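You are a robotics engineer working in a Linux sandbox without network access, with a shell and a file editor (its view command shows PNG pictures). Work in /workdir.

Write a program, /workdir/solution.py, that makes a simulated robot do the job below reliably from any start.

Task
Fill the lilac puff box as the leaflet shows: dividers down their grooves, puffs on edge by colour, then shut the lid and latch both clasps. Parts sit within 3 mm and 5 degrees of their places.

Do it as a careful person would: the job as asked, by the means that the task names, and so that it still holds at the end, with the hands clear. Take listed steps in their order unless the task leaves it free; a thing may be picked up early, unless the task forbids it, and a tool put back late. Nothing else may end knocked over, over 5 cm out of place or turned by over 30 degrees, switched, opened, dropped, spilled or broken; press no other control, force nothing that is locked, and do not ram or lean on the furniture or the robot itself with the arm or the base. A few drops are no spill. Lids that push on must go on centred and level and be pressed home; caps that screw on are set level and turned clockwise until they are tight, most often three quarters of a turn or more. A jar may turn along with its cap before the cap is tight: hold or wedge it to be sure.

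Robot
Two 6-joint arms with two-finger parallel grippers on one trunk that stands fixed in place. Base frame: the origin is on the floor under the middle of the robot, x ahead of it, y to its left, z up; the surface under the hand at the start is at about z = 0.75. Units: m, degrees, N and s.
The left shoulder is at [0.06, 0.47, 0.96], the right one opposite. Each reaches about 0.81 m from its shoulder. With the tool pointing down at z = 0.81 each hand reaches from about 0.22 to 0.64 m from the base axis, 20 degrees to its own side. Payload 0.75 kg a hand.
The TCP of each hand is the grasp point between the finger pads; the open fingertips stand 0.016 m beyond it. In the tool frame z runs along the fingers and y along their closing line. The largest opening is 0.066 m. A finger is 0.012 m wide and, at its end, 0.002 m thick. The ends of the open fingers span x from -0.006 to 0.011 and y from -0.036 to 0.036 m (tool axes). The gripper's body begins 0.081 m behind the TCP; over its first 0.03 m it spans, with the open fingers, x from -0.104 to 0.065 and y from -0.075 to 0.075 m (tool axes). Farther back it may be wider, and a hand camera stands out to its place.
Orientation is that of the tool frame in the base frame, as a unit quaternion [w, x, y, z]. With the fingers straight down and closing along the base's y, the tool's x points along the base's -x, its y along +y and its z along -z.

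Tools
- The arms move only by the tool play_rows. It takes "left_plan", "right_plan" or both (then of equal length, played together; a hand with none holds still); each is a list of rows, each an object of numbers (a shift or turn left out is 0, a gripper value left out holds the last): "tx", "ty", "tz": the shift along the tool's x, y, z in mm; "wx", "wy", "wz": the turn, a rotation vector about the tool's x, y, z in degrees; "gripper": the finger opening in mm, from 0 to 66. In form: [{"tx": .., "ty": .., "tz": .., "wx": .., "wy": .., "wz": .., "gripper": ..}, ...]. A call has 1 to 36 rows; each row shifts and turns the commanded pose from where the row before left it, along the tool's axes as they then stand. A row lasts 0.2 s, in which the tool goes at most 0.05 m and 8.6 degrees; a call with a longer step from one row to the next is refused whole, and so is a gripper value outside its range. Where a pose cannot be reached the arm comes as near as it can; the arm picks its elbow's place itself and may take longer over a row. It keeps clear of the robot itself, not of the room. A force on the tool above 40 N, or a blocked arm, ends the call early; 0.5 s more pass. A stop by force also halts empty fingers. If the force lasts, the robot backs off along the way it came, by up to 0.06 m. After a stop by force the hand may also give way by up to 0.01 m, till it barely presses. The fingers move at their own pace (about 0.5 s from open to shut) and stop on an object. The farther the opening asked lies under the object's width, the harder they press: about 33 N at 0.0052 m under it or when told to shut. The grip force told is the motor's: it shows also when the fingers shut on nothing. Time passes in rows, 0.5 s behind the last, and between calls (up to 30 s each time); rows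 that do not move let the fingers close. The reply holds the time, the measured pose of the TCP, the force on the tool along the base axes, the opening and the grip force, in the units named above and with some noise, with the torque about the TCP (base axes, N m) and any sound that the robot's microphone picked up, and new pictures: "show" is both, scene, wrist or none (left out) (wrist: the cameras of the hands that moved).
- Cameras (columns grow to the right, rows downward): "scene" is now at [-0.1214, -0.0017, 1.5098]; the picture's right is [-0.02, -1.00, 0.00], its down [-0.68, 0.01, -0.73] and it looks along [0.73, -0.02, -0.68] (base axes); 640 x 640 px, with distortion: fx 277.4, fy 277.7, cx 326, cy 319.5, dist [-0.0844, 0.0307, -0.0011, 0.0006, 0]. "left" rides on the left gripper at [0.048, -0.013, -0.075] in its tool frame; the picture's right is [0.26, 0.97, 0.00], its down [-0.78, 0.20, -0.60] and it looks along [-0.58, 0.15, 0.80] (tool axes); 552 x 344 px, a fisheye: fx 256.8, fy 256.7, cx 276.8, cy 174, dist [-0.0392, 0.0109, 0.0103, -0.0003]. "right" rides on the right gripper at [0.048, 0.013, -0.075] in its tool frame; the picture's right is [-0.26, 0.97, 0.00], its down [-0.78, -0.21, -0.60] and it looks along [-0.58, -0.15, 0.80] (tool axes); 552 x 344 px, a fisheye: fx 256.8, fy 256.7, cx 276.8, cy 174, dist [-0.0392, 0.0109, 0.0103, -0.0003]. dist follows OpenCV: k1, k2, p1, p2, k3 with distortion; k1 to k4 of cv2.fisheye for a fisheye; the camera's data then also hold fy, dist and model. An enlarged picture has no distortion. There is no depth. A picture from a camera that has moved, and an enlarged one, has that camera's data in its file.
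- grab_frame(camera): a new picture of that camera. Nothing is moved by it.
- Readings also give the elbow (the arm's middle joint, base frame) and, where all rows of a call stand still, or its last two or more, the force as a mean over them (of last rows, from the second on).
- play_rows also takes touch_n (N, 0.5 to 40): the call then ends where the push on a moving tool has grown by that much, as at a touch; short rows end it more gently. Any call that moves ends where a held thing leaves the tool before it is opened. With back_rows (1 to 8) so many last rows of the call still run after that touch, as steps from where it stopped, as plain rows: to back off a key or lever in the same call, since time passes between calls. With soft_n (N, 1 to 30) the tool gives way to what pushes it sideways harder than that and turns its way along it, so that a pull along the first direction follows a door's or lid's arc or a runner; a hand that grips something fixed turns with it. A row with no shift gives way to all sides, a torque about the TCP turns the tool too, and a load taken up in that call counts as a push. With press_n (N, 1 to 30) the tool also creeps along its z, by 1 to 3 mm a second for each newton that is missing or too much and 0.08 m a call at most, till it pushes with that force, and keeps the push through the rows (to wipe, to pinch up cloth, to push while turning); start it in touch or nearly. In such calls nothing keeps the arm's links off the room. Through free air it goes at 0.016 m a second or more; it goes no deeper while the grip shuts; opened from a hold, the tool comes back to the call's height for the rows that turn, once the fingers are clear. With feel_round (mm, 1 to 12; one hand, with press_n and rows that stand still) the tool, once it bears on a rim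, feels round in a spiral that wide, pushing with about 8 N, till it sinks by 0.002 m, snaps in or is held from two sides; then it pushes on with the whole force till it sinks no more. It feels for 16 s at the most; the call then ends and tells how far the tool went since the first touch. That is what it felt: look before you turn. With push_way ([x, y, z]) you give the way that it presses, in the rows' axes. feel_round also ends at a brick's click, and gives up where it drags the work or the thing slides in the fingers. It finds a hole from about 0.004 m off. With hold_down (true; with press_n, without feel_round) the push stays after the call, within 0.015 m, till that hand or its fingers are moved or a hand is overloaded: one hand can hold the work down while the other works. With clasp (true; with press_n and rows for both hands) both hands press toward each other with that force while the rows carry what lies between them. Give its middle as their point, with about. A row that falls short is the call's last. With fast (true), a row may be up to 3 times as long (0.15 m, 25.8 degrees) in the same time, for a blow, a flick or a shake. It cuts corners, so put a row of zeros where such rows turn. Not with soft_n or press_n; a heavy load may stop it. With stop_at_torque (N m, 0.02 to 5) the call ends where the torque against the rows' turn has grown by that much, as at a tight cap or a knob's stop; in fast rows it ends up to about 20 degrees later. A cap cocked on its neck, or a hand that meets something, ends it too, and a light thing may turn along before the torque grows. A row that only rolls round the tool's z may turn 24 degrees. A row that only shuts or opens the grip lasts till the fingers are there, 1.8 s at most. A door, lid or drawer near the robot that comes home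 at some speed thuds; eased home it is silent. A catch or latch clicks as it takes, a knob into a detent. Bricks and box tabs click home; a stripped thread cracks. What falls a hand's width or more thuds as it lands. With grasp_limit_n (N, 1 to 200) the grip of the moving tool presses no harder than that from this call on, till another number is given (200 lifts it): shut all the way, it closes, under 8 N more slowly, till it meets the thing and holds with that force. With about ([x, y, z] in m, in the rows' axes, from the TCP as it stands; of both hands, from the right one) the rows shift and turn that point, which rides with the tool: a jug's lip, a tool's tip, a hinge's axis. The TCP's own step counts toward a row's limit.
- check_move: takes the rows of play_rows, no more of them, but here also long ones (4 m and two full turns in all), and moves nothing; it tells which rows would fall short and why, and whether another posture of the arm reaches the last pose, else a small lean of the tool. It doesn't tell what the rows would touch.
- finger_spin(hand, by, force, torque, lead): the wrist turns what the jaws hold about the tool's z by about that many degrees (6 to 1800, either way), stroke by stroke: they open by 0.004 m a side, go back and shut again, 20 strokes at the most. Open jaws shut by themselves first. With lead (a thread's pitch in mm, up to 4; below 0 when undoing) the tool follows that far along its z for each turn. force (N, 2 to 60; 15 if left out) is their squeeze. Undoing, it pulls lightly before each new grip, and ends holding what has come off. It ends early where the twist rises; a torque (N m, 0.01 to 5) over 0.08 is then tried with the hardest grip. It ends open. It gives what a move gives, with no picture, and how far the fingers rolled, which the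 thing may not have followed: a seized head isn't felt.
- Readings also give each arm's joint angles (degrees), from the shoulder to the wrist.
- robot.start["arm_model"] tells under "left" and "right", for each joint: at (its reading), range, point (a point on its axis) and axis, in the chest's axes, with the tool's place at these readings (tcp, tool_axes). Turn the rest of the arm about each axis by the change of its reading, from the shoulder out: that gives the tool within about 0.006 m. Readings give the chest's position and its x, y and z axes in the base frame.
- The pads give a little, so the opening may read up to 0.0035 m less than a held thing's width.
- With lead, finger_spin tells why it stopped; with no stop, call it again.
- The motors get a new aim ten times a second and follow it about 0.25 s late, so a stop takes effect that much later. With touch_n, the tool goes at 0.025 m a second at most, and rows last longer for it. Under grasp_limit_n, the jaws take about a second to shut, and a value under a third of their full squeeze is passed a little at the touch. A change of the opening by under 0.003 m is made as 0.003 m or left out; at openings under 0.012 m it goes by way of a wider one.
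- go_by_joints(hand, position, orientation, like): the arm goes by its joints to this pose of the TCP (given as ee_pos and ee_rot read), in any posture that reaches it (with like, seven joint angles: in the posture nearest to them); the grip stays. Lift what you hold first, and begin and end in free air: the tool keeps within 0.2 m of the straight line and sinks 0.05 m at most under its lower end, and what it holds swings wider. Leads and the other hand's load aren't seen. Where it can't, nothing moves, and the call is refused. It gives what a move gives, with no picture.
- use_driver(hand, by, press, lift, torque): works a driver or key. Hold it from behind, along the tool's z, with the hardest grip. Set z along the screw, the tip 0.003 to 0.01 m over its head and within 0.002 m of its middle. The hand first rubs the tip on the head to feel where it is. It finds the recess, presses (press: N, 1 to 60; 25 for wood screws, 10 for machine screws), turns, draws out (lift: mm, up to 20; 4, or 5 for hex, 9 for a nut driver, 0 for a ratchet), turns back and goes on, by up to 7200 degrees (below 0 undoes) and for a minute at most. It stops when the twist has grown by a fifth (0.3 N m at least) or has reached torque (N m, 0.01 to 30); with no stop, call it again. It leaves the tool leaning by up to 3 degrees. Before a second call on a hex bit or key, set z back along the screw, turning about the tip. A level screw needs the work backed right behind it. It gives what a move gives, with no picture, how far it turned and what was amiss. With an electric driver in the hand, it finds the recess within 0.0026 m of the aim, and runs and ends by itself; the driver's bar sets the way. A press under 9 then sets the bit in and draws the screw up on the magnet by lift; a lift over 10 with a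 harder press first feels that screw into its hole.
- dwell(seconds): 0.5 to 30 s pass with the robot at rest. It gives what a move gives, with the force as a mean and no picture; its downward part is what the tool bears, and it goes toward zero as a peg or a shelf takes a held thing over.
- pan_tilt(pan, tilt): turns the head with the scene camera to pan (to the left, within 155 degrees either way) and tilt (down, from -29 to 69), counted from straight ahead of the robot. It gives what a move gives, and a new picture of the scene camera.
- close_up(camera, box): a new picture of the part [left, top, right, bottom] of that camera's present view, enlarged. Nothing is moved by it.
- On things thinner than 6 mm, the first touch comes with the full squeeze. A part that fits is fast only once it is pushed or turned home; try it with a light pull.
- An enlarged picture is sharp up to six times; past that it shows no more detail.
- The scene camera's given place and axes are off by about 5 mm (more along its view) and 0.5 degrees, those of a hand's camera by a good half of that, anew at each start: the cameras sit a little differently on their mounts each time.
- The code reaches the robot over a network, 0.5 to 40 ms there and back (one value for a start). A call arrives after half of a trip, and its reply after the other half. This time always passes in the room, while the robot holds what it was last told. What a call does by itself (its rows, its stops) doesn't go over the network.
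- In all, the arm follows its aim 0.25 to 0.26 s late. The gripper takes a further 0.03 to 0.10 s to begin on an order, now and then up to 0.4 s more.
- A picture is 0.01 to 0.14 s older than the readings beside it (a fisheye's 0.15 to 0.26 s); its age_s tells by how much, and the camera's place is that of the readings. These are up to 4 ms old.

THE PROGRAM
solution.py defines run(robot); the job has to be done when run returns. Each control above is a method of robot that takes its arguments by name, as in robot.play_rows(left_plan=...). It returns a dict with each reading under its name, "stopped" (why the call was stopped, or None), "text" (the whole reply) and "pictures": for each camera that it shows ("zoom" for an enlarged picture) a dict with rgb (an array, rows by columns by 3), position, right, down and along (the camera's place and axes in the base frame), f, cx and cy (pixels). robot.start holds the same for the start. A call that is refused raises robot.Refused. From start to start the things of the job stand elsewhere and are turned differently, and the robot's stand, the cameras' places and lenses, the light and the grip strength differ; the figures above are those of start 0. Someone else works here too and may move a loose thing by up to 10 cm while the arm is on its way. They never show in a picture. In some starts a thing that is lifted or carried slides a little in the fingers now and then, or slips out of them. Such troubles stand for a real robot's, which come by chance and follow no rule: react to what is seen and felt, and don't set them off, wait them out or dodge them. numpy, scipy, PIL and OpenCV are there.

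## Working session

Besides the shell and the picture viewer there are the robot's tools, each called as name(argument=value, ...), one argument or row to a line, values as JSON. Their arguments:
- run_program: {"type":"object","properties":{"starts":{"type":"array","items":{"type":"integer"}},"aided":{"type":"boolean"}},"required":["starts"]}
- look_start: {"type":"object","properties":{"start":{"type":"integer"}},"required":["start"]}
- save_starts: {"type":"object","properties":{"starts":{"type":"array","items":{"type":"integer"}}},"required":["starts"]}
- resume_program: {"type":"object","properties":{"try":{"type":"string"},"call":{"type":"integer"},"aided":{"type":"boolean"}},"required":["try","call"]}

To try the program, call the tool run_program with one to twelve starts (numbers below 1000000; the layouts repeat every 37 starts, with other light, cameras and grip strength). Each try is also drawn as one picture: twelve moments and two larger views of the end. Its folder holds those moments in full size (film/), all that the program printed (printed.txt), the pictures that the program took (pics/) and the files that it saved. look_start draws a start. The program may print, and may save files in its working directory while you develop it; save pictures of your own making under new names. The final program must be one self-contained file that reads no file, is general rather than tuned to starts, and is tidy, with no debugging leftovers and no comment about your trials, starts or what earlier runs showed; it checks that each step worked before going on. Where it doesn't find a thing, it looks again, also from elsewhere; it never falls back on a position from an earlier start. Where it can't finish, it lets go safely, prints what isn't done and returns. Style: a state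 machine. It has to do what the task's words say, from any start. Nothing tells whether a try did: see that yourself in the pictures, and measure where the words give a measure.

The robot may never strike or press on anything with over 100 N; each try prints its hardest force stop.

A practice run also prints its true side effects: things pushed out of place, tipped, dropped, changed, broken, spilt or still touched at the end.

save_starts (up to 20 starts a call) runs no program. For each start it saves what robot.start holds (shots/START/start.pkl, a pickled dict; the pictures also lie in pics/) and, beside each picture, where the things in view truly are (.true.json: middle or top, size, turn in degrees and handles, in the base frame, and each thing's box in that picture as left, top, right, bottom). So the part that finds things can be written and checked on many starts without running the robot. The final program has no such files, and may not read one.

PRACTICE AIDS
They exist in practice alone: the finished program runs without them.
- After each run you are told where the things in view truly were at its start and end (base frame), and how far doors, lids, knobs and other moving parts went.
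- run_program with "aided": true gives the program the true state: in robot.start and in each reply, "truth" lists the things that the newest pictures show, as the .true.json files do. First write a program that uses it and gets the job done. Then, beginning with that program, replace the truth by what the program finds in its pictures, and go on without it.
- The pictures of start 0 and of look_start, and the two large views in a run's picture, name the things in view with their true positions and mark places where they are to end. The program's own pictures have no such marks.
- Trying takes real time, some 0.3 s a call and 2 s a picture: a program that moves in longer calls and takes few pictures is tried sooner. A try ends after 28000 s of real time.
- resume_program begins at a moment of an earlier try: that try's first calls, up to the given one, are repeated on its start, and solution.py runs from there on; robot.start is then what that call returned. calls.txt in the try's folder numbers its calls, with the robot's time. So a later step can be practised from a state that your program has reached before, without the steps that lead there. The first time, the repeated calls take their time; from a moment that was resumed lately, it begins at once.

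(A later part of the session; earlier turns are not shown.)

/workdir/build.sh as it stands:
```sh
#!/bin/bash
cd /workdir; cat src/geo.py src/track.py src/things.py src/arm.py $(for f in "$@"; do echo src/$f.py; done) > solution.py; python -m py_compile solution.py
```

```bash
cd /workdir && cat src/job.py
```

```text
# ---------------------------------------------------------------- the job

CRUISE = 0.125
TILTS = range(0, 45, 4)
TRAY_RIBBON = -95.0
MEETING_TILTS = (78, -25)
LOOSE = np.r_[0.003, 0.003, 0.002, np.radians([2, 0.01, 3]), 0.05]
SEATED = np.r_[0.004, 0.002, 0.0004, np.radians([2, 0.01, 2]), 0.05]
OFFERED = np.r_[0.013, 0.013, 0.009, np.radians([1.5, 0.01, 4])]
OFFERED_ANYHOW = np.r_[0.007, 0.007, 0.007, np.radians([4, 0.01, 4])]
FALLEN = np.r_[0.003, 0.003, 0.003, np.radians([5, 0.01, 5]), 0.03]
ANYHOW = np.r_[0.015, 0.015, 0.005, np.radians([15, 0.01, 15])]
NEARLY = np.r_[0.008, 0.008, 0.004, np.radians([5, 0.01, 5])]
SEEN_NEARER = 0.001
JOLT = 0.0007
SIGHT_SLOPE = 0.75
PUFF_TOLERANCE = 0.0015
LONE_PUFF = 0.0115
STRADDLE = 0.062
UNDER_LID = 0.024
LATCHED = 0.064


class Stuck(Exception):
    """A step has failed too often to go on."""


def raised(T, height):
    """A frame moved straight up or down to a height over the table."""
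    return shift(z=TABLE + height - T[2, 3]) @ T


def pinch(P, tilt):
    """The tool pose that holds a puff at P by the top of its faces."""
    return hand_at(P @ shift(z=PUFF_GRIP), tilt)


def effort(arm, tilt, *frames, liked=5):
    """How awkward it is for an arm to work at and above frames with its wrist tilted toward the robot."""
    poses = [hand_at(raised(T, height), tilt) for T in frames for height in (0.04, CRUISE)]
    return ((tilt - liked) / 8) ** 2 + 1000 * arm.strain(*poses)


def easiest(arms, *frames):
    """The arm and the tilt that serve some frames best."""
    return min(product(arms, TILTS), key=lambda way: effort(*way, *frames))


def straddle(B, k, arm, lean, x, z):
    """The tool pose with one fingertip at x and z before a clasp of a box at B, and the other over its lid."""
    side = SIDE[arm.name]
    near_tip = B @ shift(x, CLASPS[k] + 0.003 * side, z) @ turn('y', -18)
    return hand_at(near_tip @ shift(STRADDLE / 2) @ turn('z', -90 * side), lean)


def latching(arms, B, k):
    """The least effort of latching a clasp of a box at B, with its arm and lean."""
    path = (-0.069, 0.116), (-0.065, 0.047)
    ways = [(lean / 10 + 1000 * arm.strain(*(straddle(B, k, arm, lean, x, z) for x, z in path)), arm, lean)
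            for arm in (arms if k == 0 else arms[::-1]) for lean in (10, 20, 30, 40)]
    return min(ways, key=lambda way: way[0])


def sighted(eye, T, height):
    """A frame slid along the line of sight to a height over the table."""
    return pose(T[:3, :3], eye + (T[:3, 3] - eye) * (TABLE + height - eye[2]) / (T[2, 3] - eye[2]))


def off_flat(ribbon):
    """The turn about its axis by which a puff misses standing on a flat of its rim."""
    return ribbon % FACET - FACET / 2


class Job:
    """The states are methods, each of which returns the next one."""

    def __init__(self, robot):
        self.robot = robot
        self.arms = self.left, self.right = Arm(robot, 'left'), Arm(robot, 'right')
        self.box, self.rack, self.tray = Box(), Rack(), Tray()
        self.arm, self.goal = self.left, None
        self.strays, self.doubts, self.cramped = [], set(), set()
        self.first_scene, self.surveyed = None, False
        self.attempts = Counter()

    def run(self):
        """Whatever goes wrong in a state, the hands regroup and the next step is chosen afresh."""
        state = self.begin
        while state != self.finish:
            try:
                state = state()
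            except Stuck as stuck:
                print('Giving up:', stuck)
                state = self.finish
            except Exception as trouble:
                state = self.note(trouble)
        self.finish()

    def note(self, trouble):
        print('Trouble:', trouble)
        self.attempts['trouble'] += 1
        if isinstance(trouble, Strayed):
            self.strays.insert(0, trouble)
            self.doubt_puffs(trouble.place, 0.09)
        else:
            self.surveyed = False
        return self.regroup if self.attempts['trouble'] <= 25 else self.finish

    def spend(self, step, limit):
        """Counts an attempt at a step."""
        self.attempts[step] += 1
        if self.attempts[step] > limit:
            raise Stuck('%s has failed %d times' % (step, limit))
        return self.attempts[step]

    # ------------------------------------------------------------ getting about and looking

    def other(self, arm):
        return self.left if arm is self.right else self.right

    def park(self, arm, far=False):
        rest = shift(0.25, 0.55 * SIDE[arm.name], 1.02) if far else shift(0.3, 0.4 * SIDE[arm.name], 1.0)
        if arm.tool[1, 3] * SIDE[arm.name] < abs(rest[1, 3]) - 0.03 or arm.tool[2, 3] < 0.95:
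            arm.rise(CRUISE)
            arm.travel(rest @ DOWN)

    def use(self, arm):
        """Makes an arm the working one and takes the other out of its way."""
        self.arm = arm
        self.park(self.other(arm))
        return arm

    def look(self, thing, half=0.95, needed=True):
        """Updates where a thing and the held part are; returns the picture."""
        view = self.arm.picture(half)
        if not self.arm.locate(thing, view) and needed:
            raise Trouble('the %s is not where it was' % thing.name)
        if self.arm.part:
            self.arm.inspect(view)
        return view

    def approach(self, thing, goal):
        """Brings the hand over a thing, to the tool pose goal(), and looks."""
        arm = self.arm
        arm.rise(CRUISE)
        arm.head_for(thing)
        if thing.name in arm.offsets:
            arm.travel(goal())
            with suppress(Trouble):
                return self.look(thing)
        self.overlook(thing)
        arm.travel(goal())
        return self.look(thing)

    def head_picture(self, turn_no):
        """A picture of the table with both arms out of the way, from one of three angles."""
        for arm in self.arms:
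            self.park(arm, far=True)
        pan, tilt = [(0, 52), (8, 47), (-8, 56)][turn_no % 3]
        scene = View(self.robot.pan_tilt(pan=pan, tilt=tilt)['pictures']['scene'])
        uv = np.clip(scene.project(corners_of((0.2, 0.75), (-0.55, 0.62), (0.78,))), 0, scene.w - 1)
        return View(self.robot.close_up(camera='scene', box=[int(k) for k in (*uv.min(0), *uv.max(0))])['pictures']['zoom'])

    def overlook(self, thing):
        """Finds a thing afresh from high above it."""
        arm, above = self.arm, thing.pose @ shift(z=0.22)
        inward = unit((shoulder(arm.name) - above[:3, 3]) * [1, 1, 0])
        poses = [hand_at(pose(p=d * inward) @ above, tilt) for d in np.arange(0, 0.2, 0.01) for tilt in (10, 0)]
        arm.rise(CRUISE)
        arm.travel(min(poses, key=lambda T: arm.strain(T)))
        view = arm.picture(1.0, -0.3)
        if not arm.locate(thing, view, wide=True):
            raise Trouble('the %s does not show from above' % thing.name)
        if thing is self.tray and not thing.colours:
            thing.sort_colours(view, arm.tool @ arm.mount)

    # ------------------------------------------------------------ states: beginning, choosing and ending

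    def begin(self):
        for arm in self.arms:
            if not arm.calibrate(arm.lens):
                arm.calibrate(View(self.robot.grab_frame(camera=arm.name)['pictures'][arm.name]))
        return self.survey

    def regroup(self):
        """After a trouble: sees what the hands still hold, and frees an empty one from what it may touch."""
        for arm in self.arms:
            arm.recover()
            arm.check_hold()
        for arm in self.arms:
            tips = arm.tool @ TIP
            if tips[2, 3] < TABLE + 0.08:
                self.doubt_puffs(tips, 0.03)
            if not arm.part and arm.squeeze > 2:
                arm.grip(0.066 if arm.width > WIDE else arm.width + 0.01)
            if not arm.part and np.linalg.norm((tips - self.other(arm).tool @ TIP)[:3, 3]) < 0.1:
                arm.withdraw(arm.tool @ shift(z=-0.07))
        return self.choose

    def survey(self):
        """Finds the things on the table with the head camera; after a trouble, from another angle each time."""
        scene, things = self.head_picture(self.attempts['trouble']), [self.tray, self.box, self.rack]
        self.first_scene = self.first_scene or scene
        for n, thing in enumerate(things):
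            found = find_on_table(scene, thing, things[:n])
            if found is not None and (thing.pose is None or apart(found, thing.pose) > 0.02):
                thing.pose = thing.home = found
                for arm in self.arms:
                    arm.offsets.pop(thing.name, None)
            if thing.pose is None:
                raise Trouble('the %s does not show in the head camera' % thing.name)
        self.surveyed = True
        return self.choose

    def choose(self):
        """Picks the next step of the leaflet."""
        box = self.box
        if not self.surveyed:
            return self.survey
        for arm in self.arms:
            if arm.part:
                self.arm = arm
                return self.carry_divider if isinstance(arm.part, Divider) else self.carry_puff
        self.strays.sort(key=lambda stray: stray.laid)
        if self.strays and not self.strays[0].laid:
            return self.find_divider if isinstance(self.strays[0].part, Divider) else self.find_puff
        if self.doubts:
            return self.check_puffs
        if len(box.dividers) < len(GROOVES):
            return self.fetch_divider
        if not box.puffs and not self.attempts['room']:
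            return self.make_room
        if self.misplaced():
            return self.lift_misplaced
        if self.strays:
            return self.find_puff
        if len(box.puffs) < len(PLACES):
            return self.fetch_puff
        if box.lid:
            return self.shut_lid
        return self.latch if len(box.latched) < len(CLASPS) else self.finish

    def finish(self):
        """Puts back what a hand still holds, takes the hands clear and tells what is left."""
        for arm in self.arms:
            with suppress(Trouble, self.robot.Refused):
                arm.recover()
                if arm.part:
                    self.put_back(self.use(arm))
            with suppress(Trouble, self.robot.Refused):
                arm.recover()
                self.park(arm)
        box = self.box
        seated = [k for k, T in box.puffs.items() if k not in self.doubts and np.linalg.norm(T[:2, 3]) < 0.003]
        left = {'dividers to set in': len(GROOVES) - len(box.dividers), 'puffs to set in place': len(PLACES) - len(seated),
                'lid to shut': int(box.lid > 0), 'clasps to latch': len(CLASPS) - len(box.latched)}
        undone = ', '.join('%d %s' % (count, what) for what, count in left.items() if count)
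        print('Not done: ' + undone if undone else 'Done: the box is filled, shut and latched.')

    def put_back(self, arm):
        """Sets the held part down over a free slot of the arm's own stand; returns where."""
        stand = self.rack if arm is self.left else self.tray

        def above(way, height):
            over = stand.pose @ shift(*stand.slots[way[0]]) @ shift(z=height) @ turn('y', way[1])
            return over @ inv(arm.held) if arm.held[2, 2] < -0.5 else hand_at(over @ shift(z=0.025))

        def cost(way):
            free = min([0.07] + [apart(above(way, 0) @ arm.held, stray.place) for stray in self.strays])
            return arm.strain(above(way, 0.015), above(way, 0.08)) - free + 1e-5 * abs(way[1]) + (way[0] in stand.full)

        way = min(product(range(len(stand.slots)), (0, -FACET, FACET) if isinstance(arm.part, Puff) else (0,)), key=cost)
        self.approach(stand, lambda: above(way, 0.08))
        arm.glide(above(way, 0.015))
        arm.settle(above(way, 0.015), 0.0015, 2)
        arm.release(min(arm.width + 0.016, 0.066))
        return arm.tool @ arm.held

    # ------------------------------------------------------------ states: dividers

    def groove(self, k):
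        return self.box.pose @ shift(0, GROOVES[k], SEAT_HEIGHT)

    def divider_grip(self, arm, source, k):
        """The least effort of moving a divider into a groove, with its tilt and how far off the middle it grips."""
        return min((effort(arm, tilt, *(T @ shift(-back) for T in (source, self.groove(k))), liked=12) + 250 * back,
                    tilt, back) for tilt in TILTS for back in (0, 0.015))

    def fetch_divider(self):
        """Fills the grooves from the right; one that the left arm can't reach well is served by way of a nearer one."""
        box, rack = self.box, self.rack
        k = max(set(range(len(GROOVES))) - box.dividers)
        if box.name not in self.left.offsets:
            self.use(self.left)
            self.overlook(box)
        if not rack.full:
            raise Strayed(Divider(), rack.pose @ shift(*rack.slots[0]), 'is missing from the rack')
        slot = max(rack.full)

        def cost(j):
            onward = 1 + self.divider_grip(self.right, self.groove(j), k)[0] if j < k else 0
            fetching = 1 + self.divider_grip(self.left, rack.pose @ shift(*rack.slots[slot]), j)[0]
            return onward + fetching * (j not in box.dividers)

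        j = min(range(k, -1, -1), key=cost)
        if j in box.dividers:
            self.use(self.right)
            self.pull_divider(box, j, k)
        else:
            self.use(self.left)
            self.pull_divider(rack, slot, j)
        return self.seat_divider

    def pull_divider(self, thing, j, k):
        """Grips the divider in a slot of the rack or a groove of the box; one that is missed twice has strayed."""
        arm, self.goal = self.arm, k
        if thing is self.rack:
            slot, filled = shift(*thing.slots[j]), thing.full
        else:
            slot, filled = shift(0, GROOVES[j], SEAT_HEIGHT), thing.dividers
        tilt, back = self.divider_grip(arm, thing.pose @ slot, k)[1:]

        def above(height):
            return hand_at(thing.pose @ slot @ shift(-back, 0, DIVIDER_GRIP + height), tilt)

        arm.grip(0.016)
        self.approach(thing, lambda: above(0.08))
        arm.glide(above(0.032), step=0.02)
        self.look(thing)
        arm.settle(above(0.032), 0.002)
        arm.glide(above(0.0))
        arm.settle(above(0.0), 0.0012)
        if not arm.take(Divider(), thing.pose @ slot):
            arm.grip(0.016)
            if self.spend('taking divider %d from the %s' % (j, thing.name), 6) % 2:
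                raise Trouble('the fingers shut on no divider in the %s' % thing.name)
            filled.discard(j)
            raise Strayed(Divider(), thing.pose @ slot, 'was missed by the fingers again')
        filled.discard(j)

    def carry_divider(self):
        """One that is held askew, or by an arm that reaches no free groove well, goes to the other hand."""
        arm, tips = self.arm, inv(self.arm.held) @ TIP @ DOWN
        strains = {k: arm.strain(*(self.groove(k) @ shift(z=z) @ inv(arm.held) for z in (0, 0.08)))
< truncated lines 348-767 >
...resting)
        log('    stray', seen is not None and fmt(inv(self.box.pose) @ stray.place), seen is not None and self.box.pose[:3, :3].T @ seen[:3, 1])
        return seen is not None

    def find_puff(self):
        """Looks down on where a puff was last known, from high up and then from nearer."""
        stray = self.strays[0]
        part = stray.part = Puff(stray.part.colour)
        tries = self.spend('fetching back a ' + part.name, 14)
        for height, half in ((0.29, 0.9), (0.23, 0.6)):
            self.seek_with(stray.place)
            self.peer(stray.place, height)
            if not self.sight(stray, half, ANYHOW):
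                return self.scan_table
        k = min(self.free_places(part.colour), key=lambda k: apart(self.place(k), stray.place))
        off = inv(self.place(k)) @ stray.place
        near = np.all(np.abs(off[:3, 3] - (0, -0.003 * (-1) ** k, 0)) < (0.022, 0.006, 0.006))
        if near and abs(off[1, 1]) > 0.98 and tries % 4:
            self.box.puffs[k] = shift(*off[:2, 3])
            self.doubts.add(k)
            self.strays.pop(0)
            return self.choose
        return self.pick_puff

    def find_divider(self):
        """Looks down from two sides on where a divider was last known, and after a miss round about there."""
        stray, box, rack = self.strays[0], self.box, self.rack
        self.spend('fetching back a divider', 12)
        spread = 0.07 * (len(stray.searched) % 4 > 0)
        centre, views = raised(shift(*RANDOM.normal(size=2) * spread) @ stray.place, 0.02), []
        stray.searched.append(stray.place)
        self.seek_with(centre)
        for y in (-0.055, 0.055):
            self.peer(shift(y=y) @ centre, 0.26)
            views.append(self.view_of(centre, 0.9))
        seats = [(self.groove(k), box.dividers, k) for k in range(len(GROOVES))]
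        seats += [(rack.pose @ shift(*slot), rack.full, k) for k, slot in enumerate(rack.slots)]
        free = [seat for seat, filled, k in seats if k not in filled and apart(seat, centre) < 0.15]
        taken = [seat for seat, filled, k in seats if k in filled]
        found = [(quality - 0.8 * apart(P, stray.place) - 0.1 * sum(apart(P, Q) < 0.015 for Q in stray.searched[1:]), P)
                 for quality, P in LooseDivider().sightings(views, free)
                 if quality > 0.75 and all(np.linalg.norm((P - seat)[:3, 3]) > 0.014 for seat in taken)]
        if not found:
            return self.choose
        P = stray.place = max(found, key=lambda sighting: sighting[0])[1]
        log('    stray', fmt(inv(box.pose) @ P), box.pose[:3, :3].T @ P[:3, 1])
        for seat, filled, k in seats:
            off = np.abs(inv(seat) @ P)
            if np.all(off[:3, 3] < (0.012, 0.004, 0.004)) and np.diag(off).min() > np.cos(np.radians(4)):
                filled.add(k)
                self.strays.pop(0)
                return self.choose
        return self.pick_divider

    def scan_table(self):
        """Seeks a stray's colour with the head camera, first where there was none at the start."""
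        stray, before = self.strays[0], self.first_scene

        def there_before(T):
            coloured = sample(stray.part.colouring(before), before.project([[T[:3, 3]]])).item() > 0.5
            return coloured and apart(T, self.tray.pose) > 0.13

        view = self.head_picture(self.spend('seeking a ' + stray.part.name, 7) - 1)
        stray.laid = False
        stray.searched.append(stray.place)
        spent = stray.searched + [P for colour, P in self.known_puffs() if colour == stray.part.colour]
        fresh = [T for T in self.patches(stray.part, view, stray.searched[0]) if all(apart(T, P) > 0.025 for P in spent)]
        fresh.sort(key=there_before)
        log('    scan', [fmt(T) for T in fresh])
        stray.place = fresh[0] if fresh else shift(*RANDOM.normal(size=2) * 0.05) @ stray.searched[0]
        self.strays.append(self.strays.pop(0))
        return self.choose

    def room(self, points, place):
        """How far points near a place are from the table and from all that is on it; foam gives a little."""
        gaps = [points[..., 2] - TABLE] + [thing.gap(apply(inv(thing.pose), points), (inv(thing.pose) @ place)[:3, 3])
                                           for thing in (self.box, self.rack, self.tray) if apart(thing.pose, place) < 0.3]
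        gaps += [Puff.gap(apply(inv(P), points)) + 0.0015 for _, P in self.known_puffs() if apart(P, place) < 0.09]
        return np.min(gaps, 0)

    def best_grip(self, arm, part, place, like=None):
        """The opening and the tool's poses that take a part with the most room round the fingers,
        if possible like another pose."""
        def lack(gaps):
            return np.maximum(2.5 - 1000 * gaps.min(1), 0) ** 2

        def awkwardness(T):
            return 1000 * arm.strain(T, T @ shift(z=-0.09)) + 0.4 * inverse(arm.name, T)[5] ** 2

        def ranked(kind, u):
            u = u[:, kind(place, u)[2][:, 2, 2] < -0.65]
            openings, entries, goals, poor = kind(place, u)
            coming, there = hand_points(entries, openings), hand_points(goals, openings)
            cost = poor[:, 0] + 8 * (1 + goals[:, 2, 2]) + 0.7 * lack(part.gap(apply(inv(place), coming)))
            cost += lack(np.minimum(self.room(coming, place), self.room(there, place)))
            if like is not None:
                cost += 3 * (3 - np.sum(goals[:, :3, :3] * like[:3, :3], (1, 2)))
            ways = [(cost[n] + awkwardness(goals[n]), u[:, n], openings[n, 0], entries[n], goals[n])
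                    for n in np.argsort(cost)[:400]]
            return sorted(ways, key=lambda way: way[0])[:15]

        best = []
        for kind in (part.by_faces, part.by_rim):
            ways = ranked(kind, RANDOM.uniform(-1, 1, (7, 3000, 1)))
            for spread in (0.25, 0.1) * bool(ways):
                u = np.repeat(np.stack([way[1] for way in ways], 1), 40, 1)
                u += spread * RANDOM.normal(size=u.shape) * RANDOM.random((1, u.shape[1], 1))
                ways = ranked(kind, np.clip(u, -1, 1))
            best += ways[:1]
        best = min(best, key=lambda way: way[0], default=(np.inf,))
        if best[0] > 50:
            raise Trouble('the fingers have no room round the %s' % part.name)
        log('    grip %.1f %.1f' % (best[0], 1000 * best[2]), fmt(inv(self.box.pose) @ best[4] @ TIP @ DOWN), 'entry', 1000 * (inv(best[4]) @ best[3])[:3, 3])
        return best[2:]

    def reach_for(self, stray, look):
        """Plans a grip, looks from just before it, plans anew if need be, and goes in; returns the opening."""
        arm, goal = self.arm, None
        for _ in range(3):
            planned = stray.place
            opening, entry, goal = self.best_grip(arm, stray.part, planned, goal)
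            high = entry @ shift(z=-0.08)
            arm.rise(CRUISE)
            arm.grip(opening)
            arm.travel(raised(high, max(CRUISE + 0.016, high[2, 3] - TABLE)))
            arm.glide(high, entry @ shift(z=-0.03), step=0.02)
            look()
            if np.linalg.norm((stray.place - planned)[:3, 3]) < 0.003 and abs(stray.place[:3, 1] @ planned[:3, 1]) > 0.99:
                break
        entry, goal = (pose(p=(stray.place - planned)[:3, 3]) @ T for T in (entry, goal))
        arm.settle(entry @ shift(z=-0.03), 0.0015, 2)
        self.doubt_puffs(stray.place, 0.05)
        arm.glide(entry, goal, step=0.006)
        arm.settle(goal, 0.001, 2)
        log('    reached', fmt(inv(goal) @ arm.tool))
        return opening

    def draw_back(self, opening):
        """Leaves the place of a stray, with it if the fingers hold it."""
        arm = self.arm
        log('    width', arm.width)
        self.strays[0].laid = False
        if arm.part:
            self.strays.pop(0)
        else:
            arm.grip(opening)
        arm.withdraw(arm.tool @ shift(z=-0.06))
        arm.rise(CRUISE)

    def pick_puff(self):
        stray, arm = self.strays[0], self.arm
        puff, k = stray.part, self.free_places(stray.part.colour)[0]
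        opening = self.reach_for(stray, lambda: self.sight(stray, 0.8, NEARLY))
        self.goal, puff.placer, puff.drift = k, self.placer(k).name, (0.0003, 0)
        puff.tilt = easiest([self.placer(k)], self.place(k))[1]
        if opening > WIDE:
            arm.take_by_rim(puff, stray.place)
        else:
            arm.take(puff, pose((arm.tool @ DOWN @ turn('y', puff.tilt))[:3, :3], stray.place[:3, 3]), LONE_PUFF)
        self.draw_back(opening)
        if arm.part and arm.by_rim:
            seen = arm.spot(puff, [arm.tool @ arm.held @ turn('x', a) for a in (0, -20, 20, -40, 40)], arm.picture(), FALLEN)
            arm.held = arm.held if seen is None else inv(arm.tool) @ seen
        return self.choose

    def pick_divider(self):
        stray, arm = self.strays[0], self.arm
        loose = stray.part = LooseDivider()

        def look():
            quality, P = loose.match(self.view_of(stray.place, 0.8), stray.place, 0.4 * loose.doubt, 14)
            log('    stray %.2f' % quality, fmt(inv(stray.place) @ P))
            if quality < 0.45:
                stray.place = stray.searched[0]
                raise Trouble('the divider does not show from nearer')
            stray.place = loose.on_table(P)

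        opening = self.reach_for(stray, look)
        if opening > WIDE:
            arm.take_by_edges(loose, stray.place)
        else:
            arm.take(Divider(), stray.place @ turn('x', 180 * (stray.place[:3, 2] @ arm.tool[:3, 2] > 0)))
        self.draw_back(opening)
        if arm.part and not arm.by_rim:
            arm.inspect(arm.picture())
        return self.choose

    # ------------------------------------------------------------ states: lid and clasps

    def lid_sweep(self, arm, tilt, first, last):
        """Tool poses that go down beside the open lid's end, under it, and with it over its top; deeper after a miss."""
        side, under = SIDE[arm.name], max(0.116 - 0.004 * self.attempts[arm.name + ' sweeps'], 0.108)
        angles = np.array([165, 150, 130, 110, 90, 75, 60, 45, 30])
        clear = np.interp(angles, (30, 60, 130), (0.01, 0.014, 0.018))
        points = [(0.12, 0.165, 0.12), (0.12, 0.16, 0.06), (0.12, 0.155, 0.03), (0.12, under, 0.03)]
        points += [apply(lid_pose(a), (-0.017, under - 0.002, 0.0692 + c)) for a, c in zip(angles, clear)]
        headings = np.interp([180] * 4 + list(angles), (60, 150), (last, first))
        return [hand_at(self.box.pose @ flat_pose(x, side * y, z, side * h), tilt) for (x, y, z), h in zip(points, headings)]

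    def shut_lid(self):
        """Lifts the lid by its end with the shut fingers and carries it over its top.
        If it was moved before and doesn't show open, it may be shut."""
        box = self.box
        tries = self.spend('shutting the lid', 6)

        def cost(way):
            arm, tilt, first, last = way
            unusual = (58 - tilt) / 2 + ((first + 62) / 12) ** 2 + ((last + 80) / 15) ** 2 + 3 * (arm is self.right)
            return unusual + 4 * self.attempts[arm.name + ' sweeps'] + 1000 * arm.strain(*self.lid_sweep(*way))

        way = min(product(self.arms, (58, 52), range(-94, -37, 8), (-70, -80, -92, -102)), key=cost)
        log('LID', way[0].name, way[1:], cost(way))
        arm, end = self.use(way[0]), shift(0.03, 0.09 * SIDE[way[0].name], CRUISE)
        arm.grip(0.0, grasp_limit_n=200)
        try:
            self.approach(box, lambda: hand_at(box.pose @ end, easiest([arm], box.pose @ end)[1]))
        except Trouble:
            box.lid = 180.0 * (tries == 1)
            raise
        arm.travel(self.lid_sweep(*way)[0])
        self.view_of(raised(box.pose @ end, RIM_HEIGHT), 0.9)
        sweep = self.lid_sweep(*way)[1:]
        self.attempts[arm.name + ' sweeps'] += 1
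        for T in sweep:
            arm.glide(T)
        box.lid = 0
        arm.rise(0.16)
        return self.latch

    def latch(self):
        """Looks at a clasp and, while it stands out, swings it in with the near fingertip,
        above its lip, where that can't jam."""
        box = self.box
        k = min(set(range(len(CLASPS))) - box.latched)
        arm, lean = latching(self.arms, box.pose, k)[1:]
        log('LATCH', k, arm.name, lean, latching(self.arms, box.pose, k)[0])

        def at(x, z):
            return straddle(box.pose, k, arm, lean, x, z)

        self.use(arm).rise(0.13)
        arm.head_for(box)
        arm.grip(0.066, grasp_limit_n=200)
        for _ in range(3):
            arm.travel(at(-0.069, 0.116))
            view = arm.picture()
            out = box.clasp_front(view, arm.tool @ arm.mount, CLASPS[k]) if arm.locate(box, view, wide=True) else None
            if arm.off_by(at(-0.069, 0.116)) < 0.03:
                break
        log('    front', out)
        if out is None:
            box.lid = 0 if self.attempts['latching clasp 0'] else 180.0
            raise Trouble('no clasp shows at the front of the box')
        if out < LATCHED:
            box.latched.add(k)
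            return self.choose
        press = 28 if self.spend('latching clasp %d' % k, 5) == 1 else 30
        arm.grip(STRADDLE)
        arm.glide(at(-0.067, 0.076), step=0.02)
        self.look(box, needed=False)
        arm.settle(at(-0.067, 0.076), 0.0015, 2)
        arm.glide(at(-0.066, 0.064), at(-0.061, 0.054), step=0.003)
        self.squeeze_clasp(arm, press)
        arm.grip(0.066, grasp_limit_n=200)
        return self.latch

    def squeeze_clasp(self, arm, press):
        """Holds the lid down with the far finger and squeezes until the clasp clicks;
        the hand rolls about that finger, to keep the near one low on the clasp, where it has the most leverage."""
        way = unit(unit((shoulder(arm.name) - arm.tool[:3, 3]) * [1, 1, 0]) * 0.25 + self.box.pose[:3, 0] * 0.1 - [0, 0, 1])
        arm.clicks = 0

        def roll():
            near, far = sorted(apply(arm.tool @ TIP, [(0, s * arm.width / 2, 0) for s in (-1, 1)]), key=lambda tip: tip[2])
            angle = np.clip(np.degrees((UNDER_LID - far[2] + near[2]) / arm.width), 0, 2.5)
            pivot = pose(self.box.pose[:3, :3], far)
            return row_of(inv(arm.tool) @ pivot @ turn('y', -angle) @ inv(pivot) @ arm.tool)

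        with suppress(Trouble):
            arm.send([STILL] * 10, press_n=press, push_way=list(way @ arm.tool[:3, :3]))
            for limit in range(4, 32, 2):
                arm.send([dict(roll(), gripper=42.0), STILL], grasp_limit_n=limit)
                if arm.clicks or arm.width < 0.048:
                    break
        with suppress(Trouble):
            for limit in (8, 2):
                arm.send([STILL] * 3, grasp_limit_n=limit)
            height = arm.tool[2, 3]
            for _ in range(5):
                arm.send([row_of(pose(p=-0.003 * way @ arm.tool[:3, :3]))] * 4)
                if arm.tool[2, 3] > height + 0.003:
                    break
        arm.lose_track()


def run(robot):
    Job(robot).run()
```

```bash
cd /workdir && cat t73.py; python t73.py 057; python t73.py 058; python t73.py 059; cat res.sh; ls runs | tail -40 | tr '\n' ' '
```

```text
import glob,re,sys,numpy as np
rows=[]
for f in sorted(sum([glob.glob('runs/%s_*/out.txt'%a) for a in sys.argv[1:]],[])):
    L=open(f).read().split('\n');prev=None;seg=[]
    for l in L:
        m=re.match(r'TRACE (latch|finish|shut_lid) box \[ *(-?\d+)\. +(-?\d+)\..*div (\S+) puffs (.*) mean (\S+)',l)
        if m:
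            cur=(int(m[2]),int(m[3]),float(m[6])-float(m[4]))
            t=[re.match(r' +(\S*) *near \[ *(\S+) +(\S+) +(\S+) *\] far \[ *(\S+) +(\S+) +(\S+) *\] al (\S+) w (\S+) (\S+) F \[ *(\S+) +(\S+) +(\S+) *\]',s) for s in seg]
            idx=[i for i,x in enumerate(t) if x and x[1]=='P']
            if prev and idx:
                i=idx[0];b=[x for x in t[:i] if x][-1];sq=[x for x in t[i+1:] if x and x[1]]
                arm=[s for s in seg if s.startswith('LATCH')][0].split()
                print(f[5:-8].replace('_start','/'),arm[1],arm[2][0],arm[3],'box %3d %3d'%(cur[0]-prev[0],cur[1]-prev[1]),'dP %5.1f'%(cur[2]-prev[2]),'drift %4.0f %3.0f'%(float(t[i][5])-float(b[5]),float(t[i][6])-float(b[6])),'click' if any('click' in s for s in seg) else 'NO   ',' '.join('%.0f/%.0f'%(float(x[9]),float(x[10])) for x in [t[i]]+sq),'z %s'%(sq[-1][4] if sq else ''))
            prev=cur;seg=[]
        else: seg.append(l)
057/306 0 l 10 box  11 -10 dP  -0.5 drift   12  -5 click 63/2 62/9 61/6 61/6 61/10 61/9 60/11 60/11 z 49.2
057/306 1 r 10 box  11   8 dP   0.1 drift    8   9 click 63/3 63/3 60/5 59/5 57/6 56/8 55/10 55/12 54/15 54/14 54/16 53/17 z 49.7
058/215 0 l 10 box  11 -11 dP   0.2 drift    9 -10 click 63/3 63/3 62/6 62/6 62/6 62/9 61/10 61/12 61/12 61/15 61/15 60/19 60/19 60/17 60/18 z 50.5
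058/215 1 r 10 box  13   9 dP   0.0 drift   13   7 click 63/3 62/4 62/4 62/7 62/7 62/9 62/10 62/13 62/12 61/16 61/15 61/19 61/19 z 50.1
058/298 0 l 10 box  10  -9 dP   0.2 drift   13  -6 click 63/3 63/3 61/10 61/7 z 49.4
058/298 1 r 10 box  10  10 dP  -0.5 drift    7  10 click 63/3 63/3 63/3 62/6 62/6 62/9 61/10 61/13 61/13 61/15 z 49.7
058/309 0 r 20 box   5  10 dP  -0.6 drift    6  10 NO    63/4 63/3 63/3 63/8 63/9 63/9 63/10 63/13 63/13 62/16 62/16 62/18 62/18 62/18 62/18 z 52.5
058/309 0 r 20 box   6  12 dP   0.4 drift    7  10 NO    63/4 63/4 63/4 63/5 63/9 63/10 63/10 63/12 63/13 63/15 63/16 62/17 61/19 61/18 61/18 z 52.6
058/309 0 r 10 box   6   9 dP  -0.6 drift    5   6 click 63/4 63/4 63/4 63/7 63/7 62/8 62/9 62/12 62/12 62/16 62/16 61/19 61/18 61/19 61/19 z 50.3
058/309 1 r 10 box   9  12 dP  -0.0 drift    9   9 click 63/3 62/3 62/3 62/7 62/6 62/8 61/10 61/13 61/12 61/16 61/16 61/19 60/19 60/18 60/18 z 50.2
058/36 0 l 10 box  11 -11 dP  -0.3 drift   11  -9 click 63/4 63/3 62/9 62/9 62/10 61/9 61/10 61/12 61/12 z 49.6
058/36 1 r 10 box   9  10 dP  -0.1 drift   10   9 click 63/3 63/2 61/7 61/7 61/7 61/9 61/9 61/12 61/13 61/16 61/15 60/18 z 50.1
058/362 0 l 10 box   5   3 dP  -0.3 drift    3  -3 NO    63/3 64/4 63/4 63/8 63/7 62/9 62/11 62/11 61/14 60/13 60/17 60/17 60/17 57/18 57/23 z 50.7
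058/362 0 l 10 box   6  -2 dP  -0.1 drift    4  -4 click 63/3 64/5 63/3 63/8 62/8 62/9 62/12 62/11 62/14 62/14 61/17 61/18 61/17 61/17 61/23 z 50.3
058/362 1 r 10 box   9  10 dP   0.1 drift   14   6 click 62/2 61/9 61/6 61/6 61/6 61/9 z 49.8
059/362 0 l 10 box   7   0 dP  -1.1 drift    2  -3 click 63/3 64/4 62/6 62/6 62/9 62/12 62/14 62/15 62/18 60/18 59/16 59/23 57/22 55/30 z 51.2
059/362 1 r 10 box   9  10 dP  -0.1 drift   14   5 click 62/1 62/3 62/6 61/8 61/8 61/11 60/14 z 49.2
#!/bin/bash
# ./res.sh run_folder state [nth]  -> src/r1.py, builds; prints the call
cd /workdir; python - "$@" <<'P'
import sys
L=[l for l in open('runs/%s/states.txt'%sys.argv[1]) if l.split(',')[1].strip()=="'%s'"%sys.argv[2]]
l=L[int(sys.argv[3]) if len(sys.argv)>3 else 0];open('src/r1.py','w').write('RESUME='+l);print('call',l.split(',')[0][1:])
P
./build.sh job log r1
052_start21 052_start24 052_start7 053_start0 053_start10 053_start13 053_start19 053_start24 053_start7 054_start306 054_start309 054_start320 054_start333 054_start340 054_start351 054_start362 054_start373 054_start384 054_start395 055_start306 056_start306 057_start306 058_start215 058_start298 058_start309 058_start36 058_start362 059_start362 060_start408 060_start410 060_start412 060_start415 060_start416 060_start421 060_start424 060_start425 060_start433 060_start434 060_start435 060_start442 
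```

```bash
cd /workdir && grep -h "TRACE" runs/060_start425/out.txt | tail -8 | cut -c1-400; echo; cat src/log.py | cut -c1-200
```

```text
TRACE shut_lid box [314.  42. 779.] 26.2 tilt 0 div 0.3 puffs 2 1 1 -1 2 1 2 1 -1 1 mean 0.8
TRACE latch box [309.  56. 779.] 30.6 tilt 0 div -0.0 puffs 1 0 1 -1 2 1 1 1 0 1 mean 0.8
TRACE latch box [318.  69. 779.] 28.4 tilt 0 div 0.7 puffs -5 -5 -4 -6 -3 -4 -2 -2 -3 -1 mean -3.3
TRACE latch box [318.  69. 779.] 28.4 tilt 0 div 0.7 puffs -5 -5 -4 -6 -3 -4 -2 -2 -3 -1 mean -3.3
TRACE latch box [325.  76. 779.] 29.6 tilt 0 div 0.0 puffs -5 -5 -4 -5 -3 -4 -3 -3 -5 -3 mean -4.1
TRACE finish box [325.  76. 779.] 29.6 tilt 0 div 0.0 puffs -5 -5 -4 -5 -3 -4 -3 -3 -5 -3 mean -4.1


# ======== dev logging layer
import pickle,traceback
np.set_printoptions(precision=2,suppress=True,linewidth=200)
LOG=[];LAST={}
def fmt(T): v=to_vec(T);return '%s %s'%((v[:3]*1000).round(1),np.degrees(v[3:]).round(1))
_print=print
def print(*a):
    LAST['lines']=LAST.get('lines',0)+1
    if LAST['lines']==20000: raise SystemError('too many lines')
    s=' '.join(map(str,a));open('out.txt','a').write(s+'\n')
    if s.startswith(('Trouble','Giving','Not done','Done','EXC','ROOM','DROP')): _print(s)
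log=print
Arm.force=property(lambda a:np.array(a.reply.get(a.name+'_mean force',a.reply[a.name+'_force']),float))
_fi=Fit.__init__
def _fit(self,*a,**k): _fi(self,*a,**k);LAST['fit']=self;LAST.get('fits',[]).append(self)
Fit.__init__=_fit
def _entry(a,v):
    if not hasattr(v,'no'):
        v.no=len(LOG);v.im=np.clip(v.rgb[:,:,::-1]*(190/v.white.max()),0,255).astype(np.uint8).copy()
        LOG.append(dict(arm=a.name,state=LAST.get('state'),jpg=cv2.imencode('.jpg',v.rgb,[1,97,cv2.IMWRITE_JPEG_SAMPLING_FACTOR,cv2.IMWRITE_JPEG_SAMPLING_FACTOR_444])[1],cast=v.cast,f=v.f,c=v.c,tool=a
    return LOG[v.no]
def _mark(v,col):
    f=LAST['fit']
    for p,k in zip(v.pixels(apply(f.T,f.found[:,:3])),f.met):
        if abs(p).max()<3000: cv2.circle(v.im,(int(p[0]*16),int(p[1]*16)),14,col if k else (0,0,255),-1,cv2.LINE_AA,4)
    cv2.imwrite('d%03d.jpg'%v.no,v.im)
_loc=Arm.locate
def _locate(a,th,v,**k):
    e=_entry(a,v);LAST['fits']=[];ok=_loc(a,th,v,**k);F=LAST.pop('fits');f=LAST['fit']=max(F,key=lambda f:(f.share+(f.lesser_share(6,7) if th.name=='box' else f.share))*min(f.count,40));e.update(T=f.T
    print('  %d'%v.no,a.name[0],th.name,'ok' if ok else 'NO','W%d'%len(F) if len(F)>1 else '','s %.2f n %d b %.2f'%(f.share,f.count,f.lesser_share(6,7)),'moved',(f.x[6:]*[1000,1000,57]).round(1),'tip'
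Arm.locate=_locate
_ins=Arm.inspect
def _inspect(a,v):
    e=_entry(a,v);h=a.held;_ins(a,v);ok=a.trust==1;f=LAST['fit'];e['held']=a.held;_mark(v,(255,100,0))
    print('  %d    held'%v.no,'ok' if ok else 'NO %.2f'%a.trust,'s %.2f n %d'%(f.share,f.count),'by',fmt(inv(h)@a.held),'at',fmt(inv(LAST['things'][0].pose)@a.tool@a.held));return ok
Arm.inspect=_inspect
_sp=Arm.spot
def _spot(a,part,guesses,v,*r,**k):
    e=_entry(a,v);LAST['fits']=[];T=_sp(a,part,guesses,v,*r,**k);fits=LAST.pop('fits')
    if not fits: print('  %d    spot'%v.no,'no guess');cv2.imwrite('d%03d.jpg'%v.no,v.im);return T
    f=LAST['fit']=max(fits,key=lambda f:f.share*(f.count>=15));e.setdefault('spots',[]).append((part.name,guesses[0],T));_mark(v,(255,0,255))
    print('  %d    spot'%v.no,part.name,'s %.2f n %d'%(f.share,f.count),T is not None and fmt(inv(guesses[0])@T));return T
Arm.spot=_spot
_ma=LooseDivider.match
def _match(part,v,*r):
    q,P=_ma(part,v,*r)
    if 'job' in LAST and LAST['state']=='pick_divider':
        a=LAST['job'].arm
        e=_entry(a,v);e.setdefault('matches',[]).append((v.T,r,q,P));_mark(v,(255,0,255));print('  %d    match'%v.no)
    return q,P
LooseDivider.match=_match
_ia=LooseDivider.in_the_air
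def _air(part,v,g):
    P=_ia(part,v,g);_entry(LAST['job'].other(LAST['job'].arm),v).update(camera=v.T,guess=g)
    for Q,c in((g,(0,200,255)),(P,(255,0,255))):
        if Q is not None: cv2.polylines(v.im,[np.rint(v.project(apply(Q,part.corners)).clip(-3000,3000)).astype(np.int32)],True,c,1,cv2.LINE_AA)
    cv2.imwrite('d%03d.jpg'%v.no,v.im);print('  %d    air'%v.no);return P
LooseDivider.in_the_air=_air
_si=LooseDivider.sightings
def _sightings(part,views,seats):
    R=list(_si(part,views,seats))
    for v in views:
        _entry(LAST['job'].arm,v).update(camera=v.T,seats=seats)
        for q,P in sorted(R,key=lambda r:-r[0])[:3][::-1]:
            uv=v.project(apply(P,part.corners));cv2.polylines(v.im,[np.rint(uv.clip(-3000,3000)).astype(np.int32)],True,(255,0,255) if q==max(r[0] for r in R) else (0,200,255),1,cv2.LINE_AA)
        cv2.imwrite('d%03d.jpg'%v.no,v.im)
    print('  %d %d    sightings'%(views[0].no,views[1].no),sorted([round(float(r[0]),2) for r in R])[::-1][:6]);return R
LooseDivider.sightings=_sightings
def _snap(job):
    d={k:v for k,v in job.__dict__.items() if k not in('robot','arms','left','right','arm','scene','first_scene')}
    d['armstate']={a.name:{k:v for k,v in a.__dict__.items() if k not in('robot','reply','lens')} for a in job.arms};d['armname']=getattr(job,'arm',job.left).name
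    return d
def _plain(o):
    if isinstance(o,np.ndarray): return ('nd',o.round(6).tolist())
    if isinstance(o,(np.floating,np.integer,np.bool_)): return o.item()
    if isinstance(o,Counter): return ('counter',dict(o))
    if isinstance(o,dict): return {k:_plain(v) for k,v in o.items()}
    if isinstance(o,list): return [_plain(v) for v in o]
    if isinstance(o,(Box,Rack,Tray,Puff,Divider,Strayed)): return ('obj',type(o).__name__,{k:_plain(v) for k,v in o.__dict__.items() if k not in('rim','lid_rim','ribs')})
    return o
def _unplain(o):
    if isinstance(o,tuple) and o and o[0]=='nd': return np.array(o[1])
    if isinstance(o,tuple) and o and o[0]=='counter': return Counter(o[1])
    if isinstance(o,tuple) and o and o[0]=='obj':
        c=globals()[o[1]];x=c() if c in(Box,Rack,Tray) else c.__new__(c);x.__dict__.update(_unplain(o[2]));return x
    if isinstance(o,dict): return {k:_unplain(v) for k,v in o.items()}
    if isinstance(o,list): return [_unplain(v) for v in o]
    return o
class _Count:
    def __init__(s,r,n): s.r=r;s.n=n;s.Refused=r.Refused;s.start=r.start;s.clock=0
    def __getattr__(s,k):
        f=getattr(s.r,k)
        def g(**kw):
            s.n+=1;r=f(**kw);s.clock=r.get('clock',s.clock)
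            if r.get('truth'): LAST['truth']=r['truth']
            if r.get('heard'): print('  heard',r['heard'])
            if r.get('stopped'): print('  stopped',r['stopped'])
            return r
        return g
def _wrap(name):
    f=getattr(Job,name)
    def g(job):
        LAST['state']=name;r=job.robot;LAST['n']=LAST.get('n',0)+1
        if LAST['n']>700: raise SystemError('too many states')
        if name!='choose': print('STATE',name,'call',r.n,'t %.0f'%r.clock,'goal',job.goal)
        if name in('shut_lid','latch','finish'): trace(r,name)
        open('states.txt','a').write(repr((r.n,name,_plain(_snap(job))))+'\n')
        return f(job)
    setattr(Job,name,g)
for _n in 'regroup make_room leave_divider check_puffs begin survey choose finish fetch_divider seat_divider fetch_puff pass_puff pass_divider seat_puff drop_puff lift_misplaced shut_lid latch find_pu
    if hasattr(Job,_n): _wrap(_n)
_fot=find_on_table
def find_on_table(v,t,o):
    T=_fot(v,t,o);cv2.imwrite('s%03d.jpg'%len(LOG),np.clip(v.rgb[:,:,::-1]*(190/v.white.max()),0,255).astype(np.uint8));print('  survey',t.name,T is not None and fmt(T));return T
def _score(robot):
    t=robot.grab_frame(camera='scene')['truth'];t=t['things'] if isinstance(t,dict) else t
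    d=np.array([x['centre'] for x in t if x['name']=='divider']);b=[x for x in t if 'box' in x['name']][0]
    B=flat_pose(*b['centre'][:2],0.781,b['yaw']+90)@shift(0.0021)
    if len(d)==5 and abs(apply(inv(B),d)[:,0]).max()<0.003:
        e=apply(inv(B),d);e=e[np.argsort(-e[:,1])];print('TRUE mean of dividers',e.mean(0)*1000);B=B@flat_pose(e[:,0].mean()/3,e[:,1].mean()/2,0,-np.degrees(np.polyfit(e[:,1],e[:,0],1)[0]))
    o=[]
    for x in t:
        p=apply(inv(B),x['centre'])
        if x['name']=='divider': k=np.argmin(abs(p[1]-np.array(GROOVES)));e=p-[0,GROOVES[k],0];n='D%d'%k
        elif 'cushion' in x['name']: k=min((i for i in range(12) if PLACES[i][0] in x['name']),key=lambda i:abs(p[1]-PLACES[i][1]));e=p-[0,PLACES[k][1],0];n='P%d'%k
        else: continue
        o.append((np.linalg.norm(e)*1000,n,e*1000,(x['yaw']-yaw_of(B)+45)%90-45,x['tilt']))
    for r in sorted(o,key=lambda r:(r[1][0],int(r[1][1:]))): print('TRUE',r[1],r[2].round(1),'%.0f'%r[3],r[4])
    print('Done score: n %d worst'%len(o),' '.join('%s %.1f'%(r[1],r[0]) for r in sorted(o,key=lambda r:-r[0])[:3]),'yaw %.0f'%max(abs(r[3]) for r in o))
def trace(robot,tag=''):
    if 'truth' not in LAST and 'truth' not in robot.start: return
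    t=robot.grab_frame(camera='scene')['truth'];t=t['things'] if isinstance(t,dict) else t
    d=np.array([x['centre'] for x in t if x['name']=='divider']);b=[x for x in t if 'box' in x['name']]
    if not b: return print('TRACE',tag,'box hidden')
    b=b[0];B=flat_pose(*b['centre'][:2],0.781,b['yaw']+90)@shift(0.0021)
    P=np.array([x['centre'] for x in t if 'cushion' in x['name']]);o=''
    e=apply(inv(B),d) if len(d) else []
    if len(e)>2 and abs(e[:,0]).max()<0.005:
        B=B@flat_pose(0,0,0,-np.degrees(np.polyfit(e[:,1],e[:,0],1)[0]));P=apply(inv(B),P);P=P[np.argsort(-P[:,1])]
        o='div %.1f puffs %s mean %.1f'%(1000*e[:,0].mean(),' '.join('%.0f'%x for x in 1000*P[:,0]),1000*P[:,0].mean())
    print('TRACE',tag,'box',(np.array(b['centre'])*1000).round(),'%.1f'%yaw_of(B),'tilt',b['tilt'],o)
def tips(arm,tag=''):
    T=inv(LAST['things'][0].pose)@arm.tool;w=arm.width/2
    t=apply(T,[(0.0038,w,0.0164),(0.0038,-w,0.0164)]);t=t[np.argsort(t[:,0])]
    print('   ',tag,'near',(t[0]*1000).round(1),'far',(t[1]*1000).round(1),'al %.1f'%np.degrees(np.arctan2(t[1,2]-t[0,2],t[1,0]-t[0,0])),'w %.1f'%(arm.width*1000),arm.reply[arm.name+'_gripper_force'],
_send=Arm.send
def _sendlog(a,rows,**k):
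    try: _send(a,rows,**k)
    finally:
        if globals().get('TRACE') and LAST.get('state')=='shut_lid' and (a.tool@TIP)[2,3]<TABLE+0.2 and 'truth' in a.robot.start:
            t=a.robot.grab_frame(camera='scene')['truth'];b=[x for x in (t['things'] if isinstance(t,dict) else t) if 'box' in x['name']]
            print('    sweep',fmt(inv(LAST['things'][0].pose)@a.tool@TIP@DOWN),'F',(LAST['things'][0].pose[:3,:3].T@a.force).round(0),b and (b[0]['centre'],b[0]['yaw'],b[0]['tilt'],b[0]['size']))
        if np.linalg.norm(a.force)>22 and LAST.get('state')!='latch': print('    FORCE',a.name,LAST.get('state'),a.force.round(0),'reach %.3f'%a.reach(a.tool),'tipz %.0f'%(1000*((a.tool@TIP)[2,3]-TABL
        if LAST.get('state')=='latch' and (a.tool@TIP)[2,3]<TABLE+0.09: tips(a,str(rows[0].get('gripper','P' if 'press_n' in k else ''))[:4])
        if LAST.get('state')=='latch' and (a.tool@TIP)[2,3]<TABLE+0.075:
            open('press.txt','a').write(repr((a.name,rows,{x:(list(map(float,y)) if x=='push_way' else y) for x,y in k.items()},a.q.tolist(),a.force.tolist(),a.reply[a.name+'_ft_torque']))+'\n')
            if globals().get('TRACE'): trace(a.robot)
Arm.send=_sendlog
def run(robot):
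    R=globals().get('RESUME');robot=_Count(robot,R[0] if R else 0)
    if R: robot.start=dict(robot.dwell(seconds=0.5),pictures={n:robot.grab_frame(camera=n)['pictures'][n] for n in SIDE})
    job=LAST['job']=Job(robot)
    if R:
        d=_unplain(R[2])
        for a in job.arms:
            q,w=a.q,a.width;a.__dict__.update(d['armstate'][a.name]);a.q,a.width=q,w
            if a.cast is not None: a.cast=np.float32(a.cast)
        job.arm=getattr(job,d.pop('armname'));d.pop('armstate');job.__dict__.update(d);job.begin=getattr(job,R[1])
    LAST['things']=(job.box,job.rack,job.tray)
    try:
        if 'probe' in globals(): probe(job)
        else: job.run()
    except Exception: print('EXC',traceback.format_exc())
    finally:
        if 'truth' in robot.start or 'truth' in LAST: _score(robot)
        print('END t %.0f'%robot.clock,'box',job.box.pose is not None and fmt(job.box.pose));pickle.dump(LOG,open('log.pkl','wb'))
```

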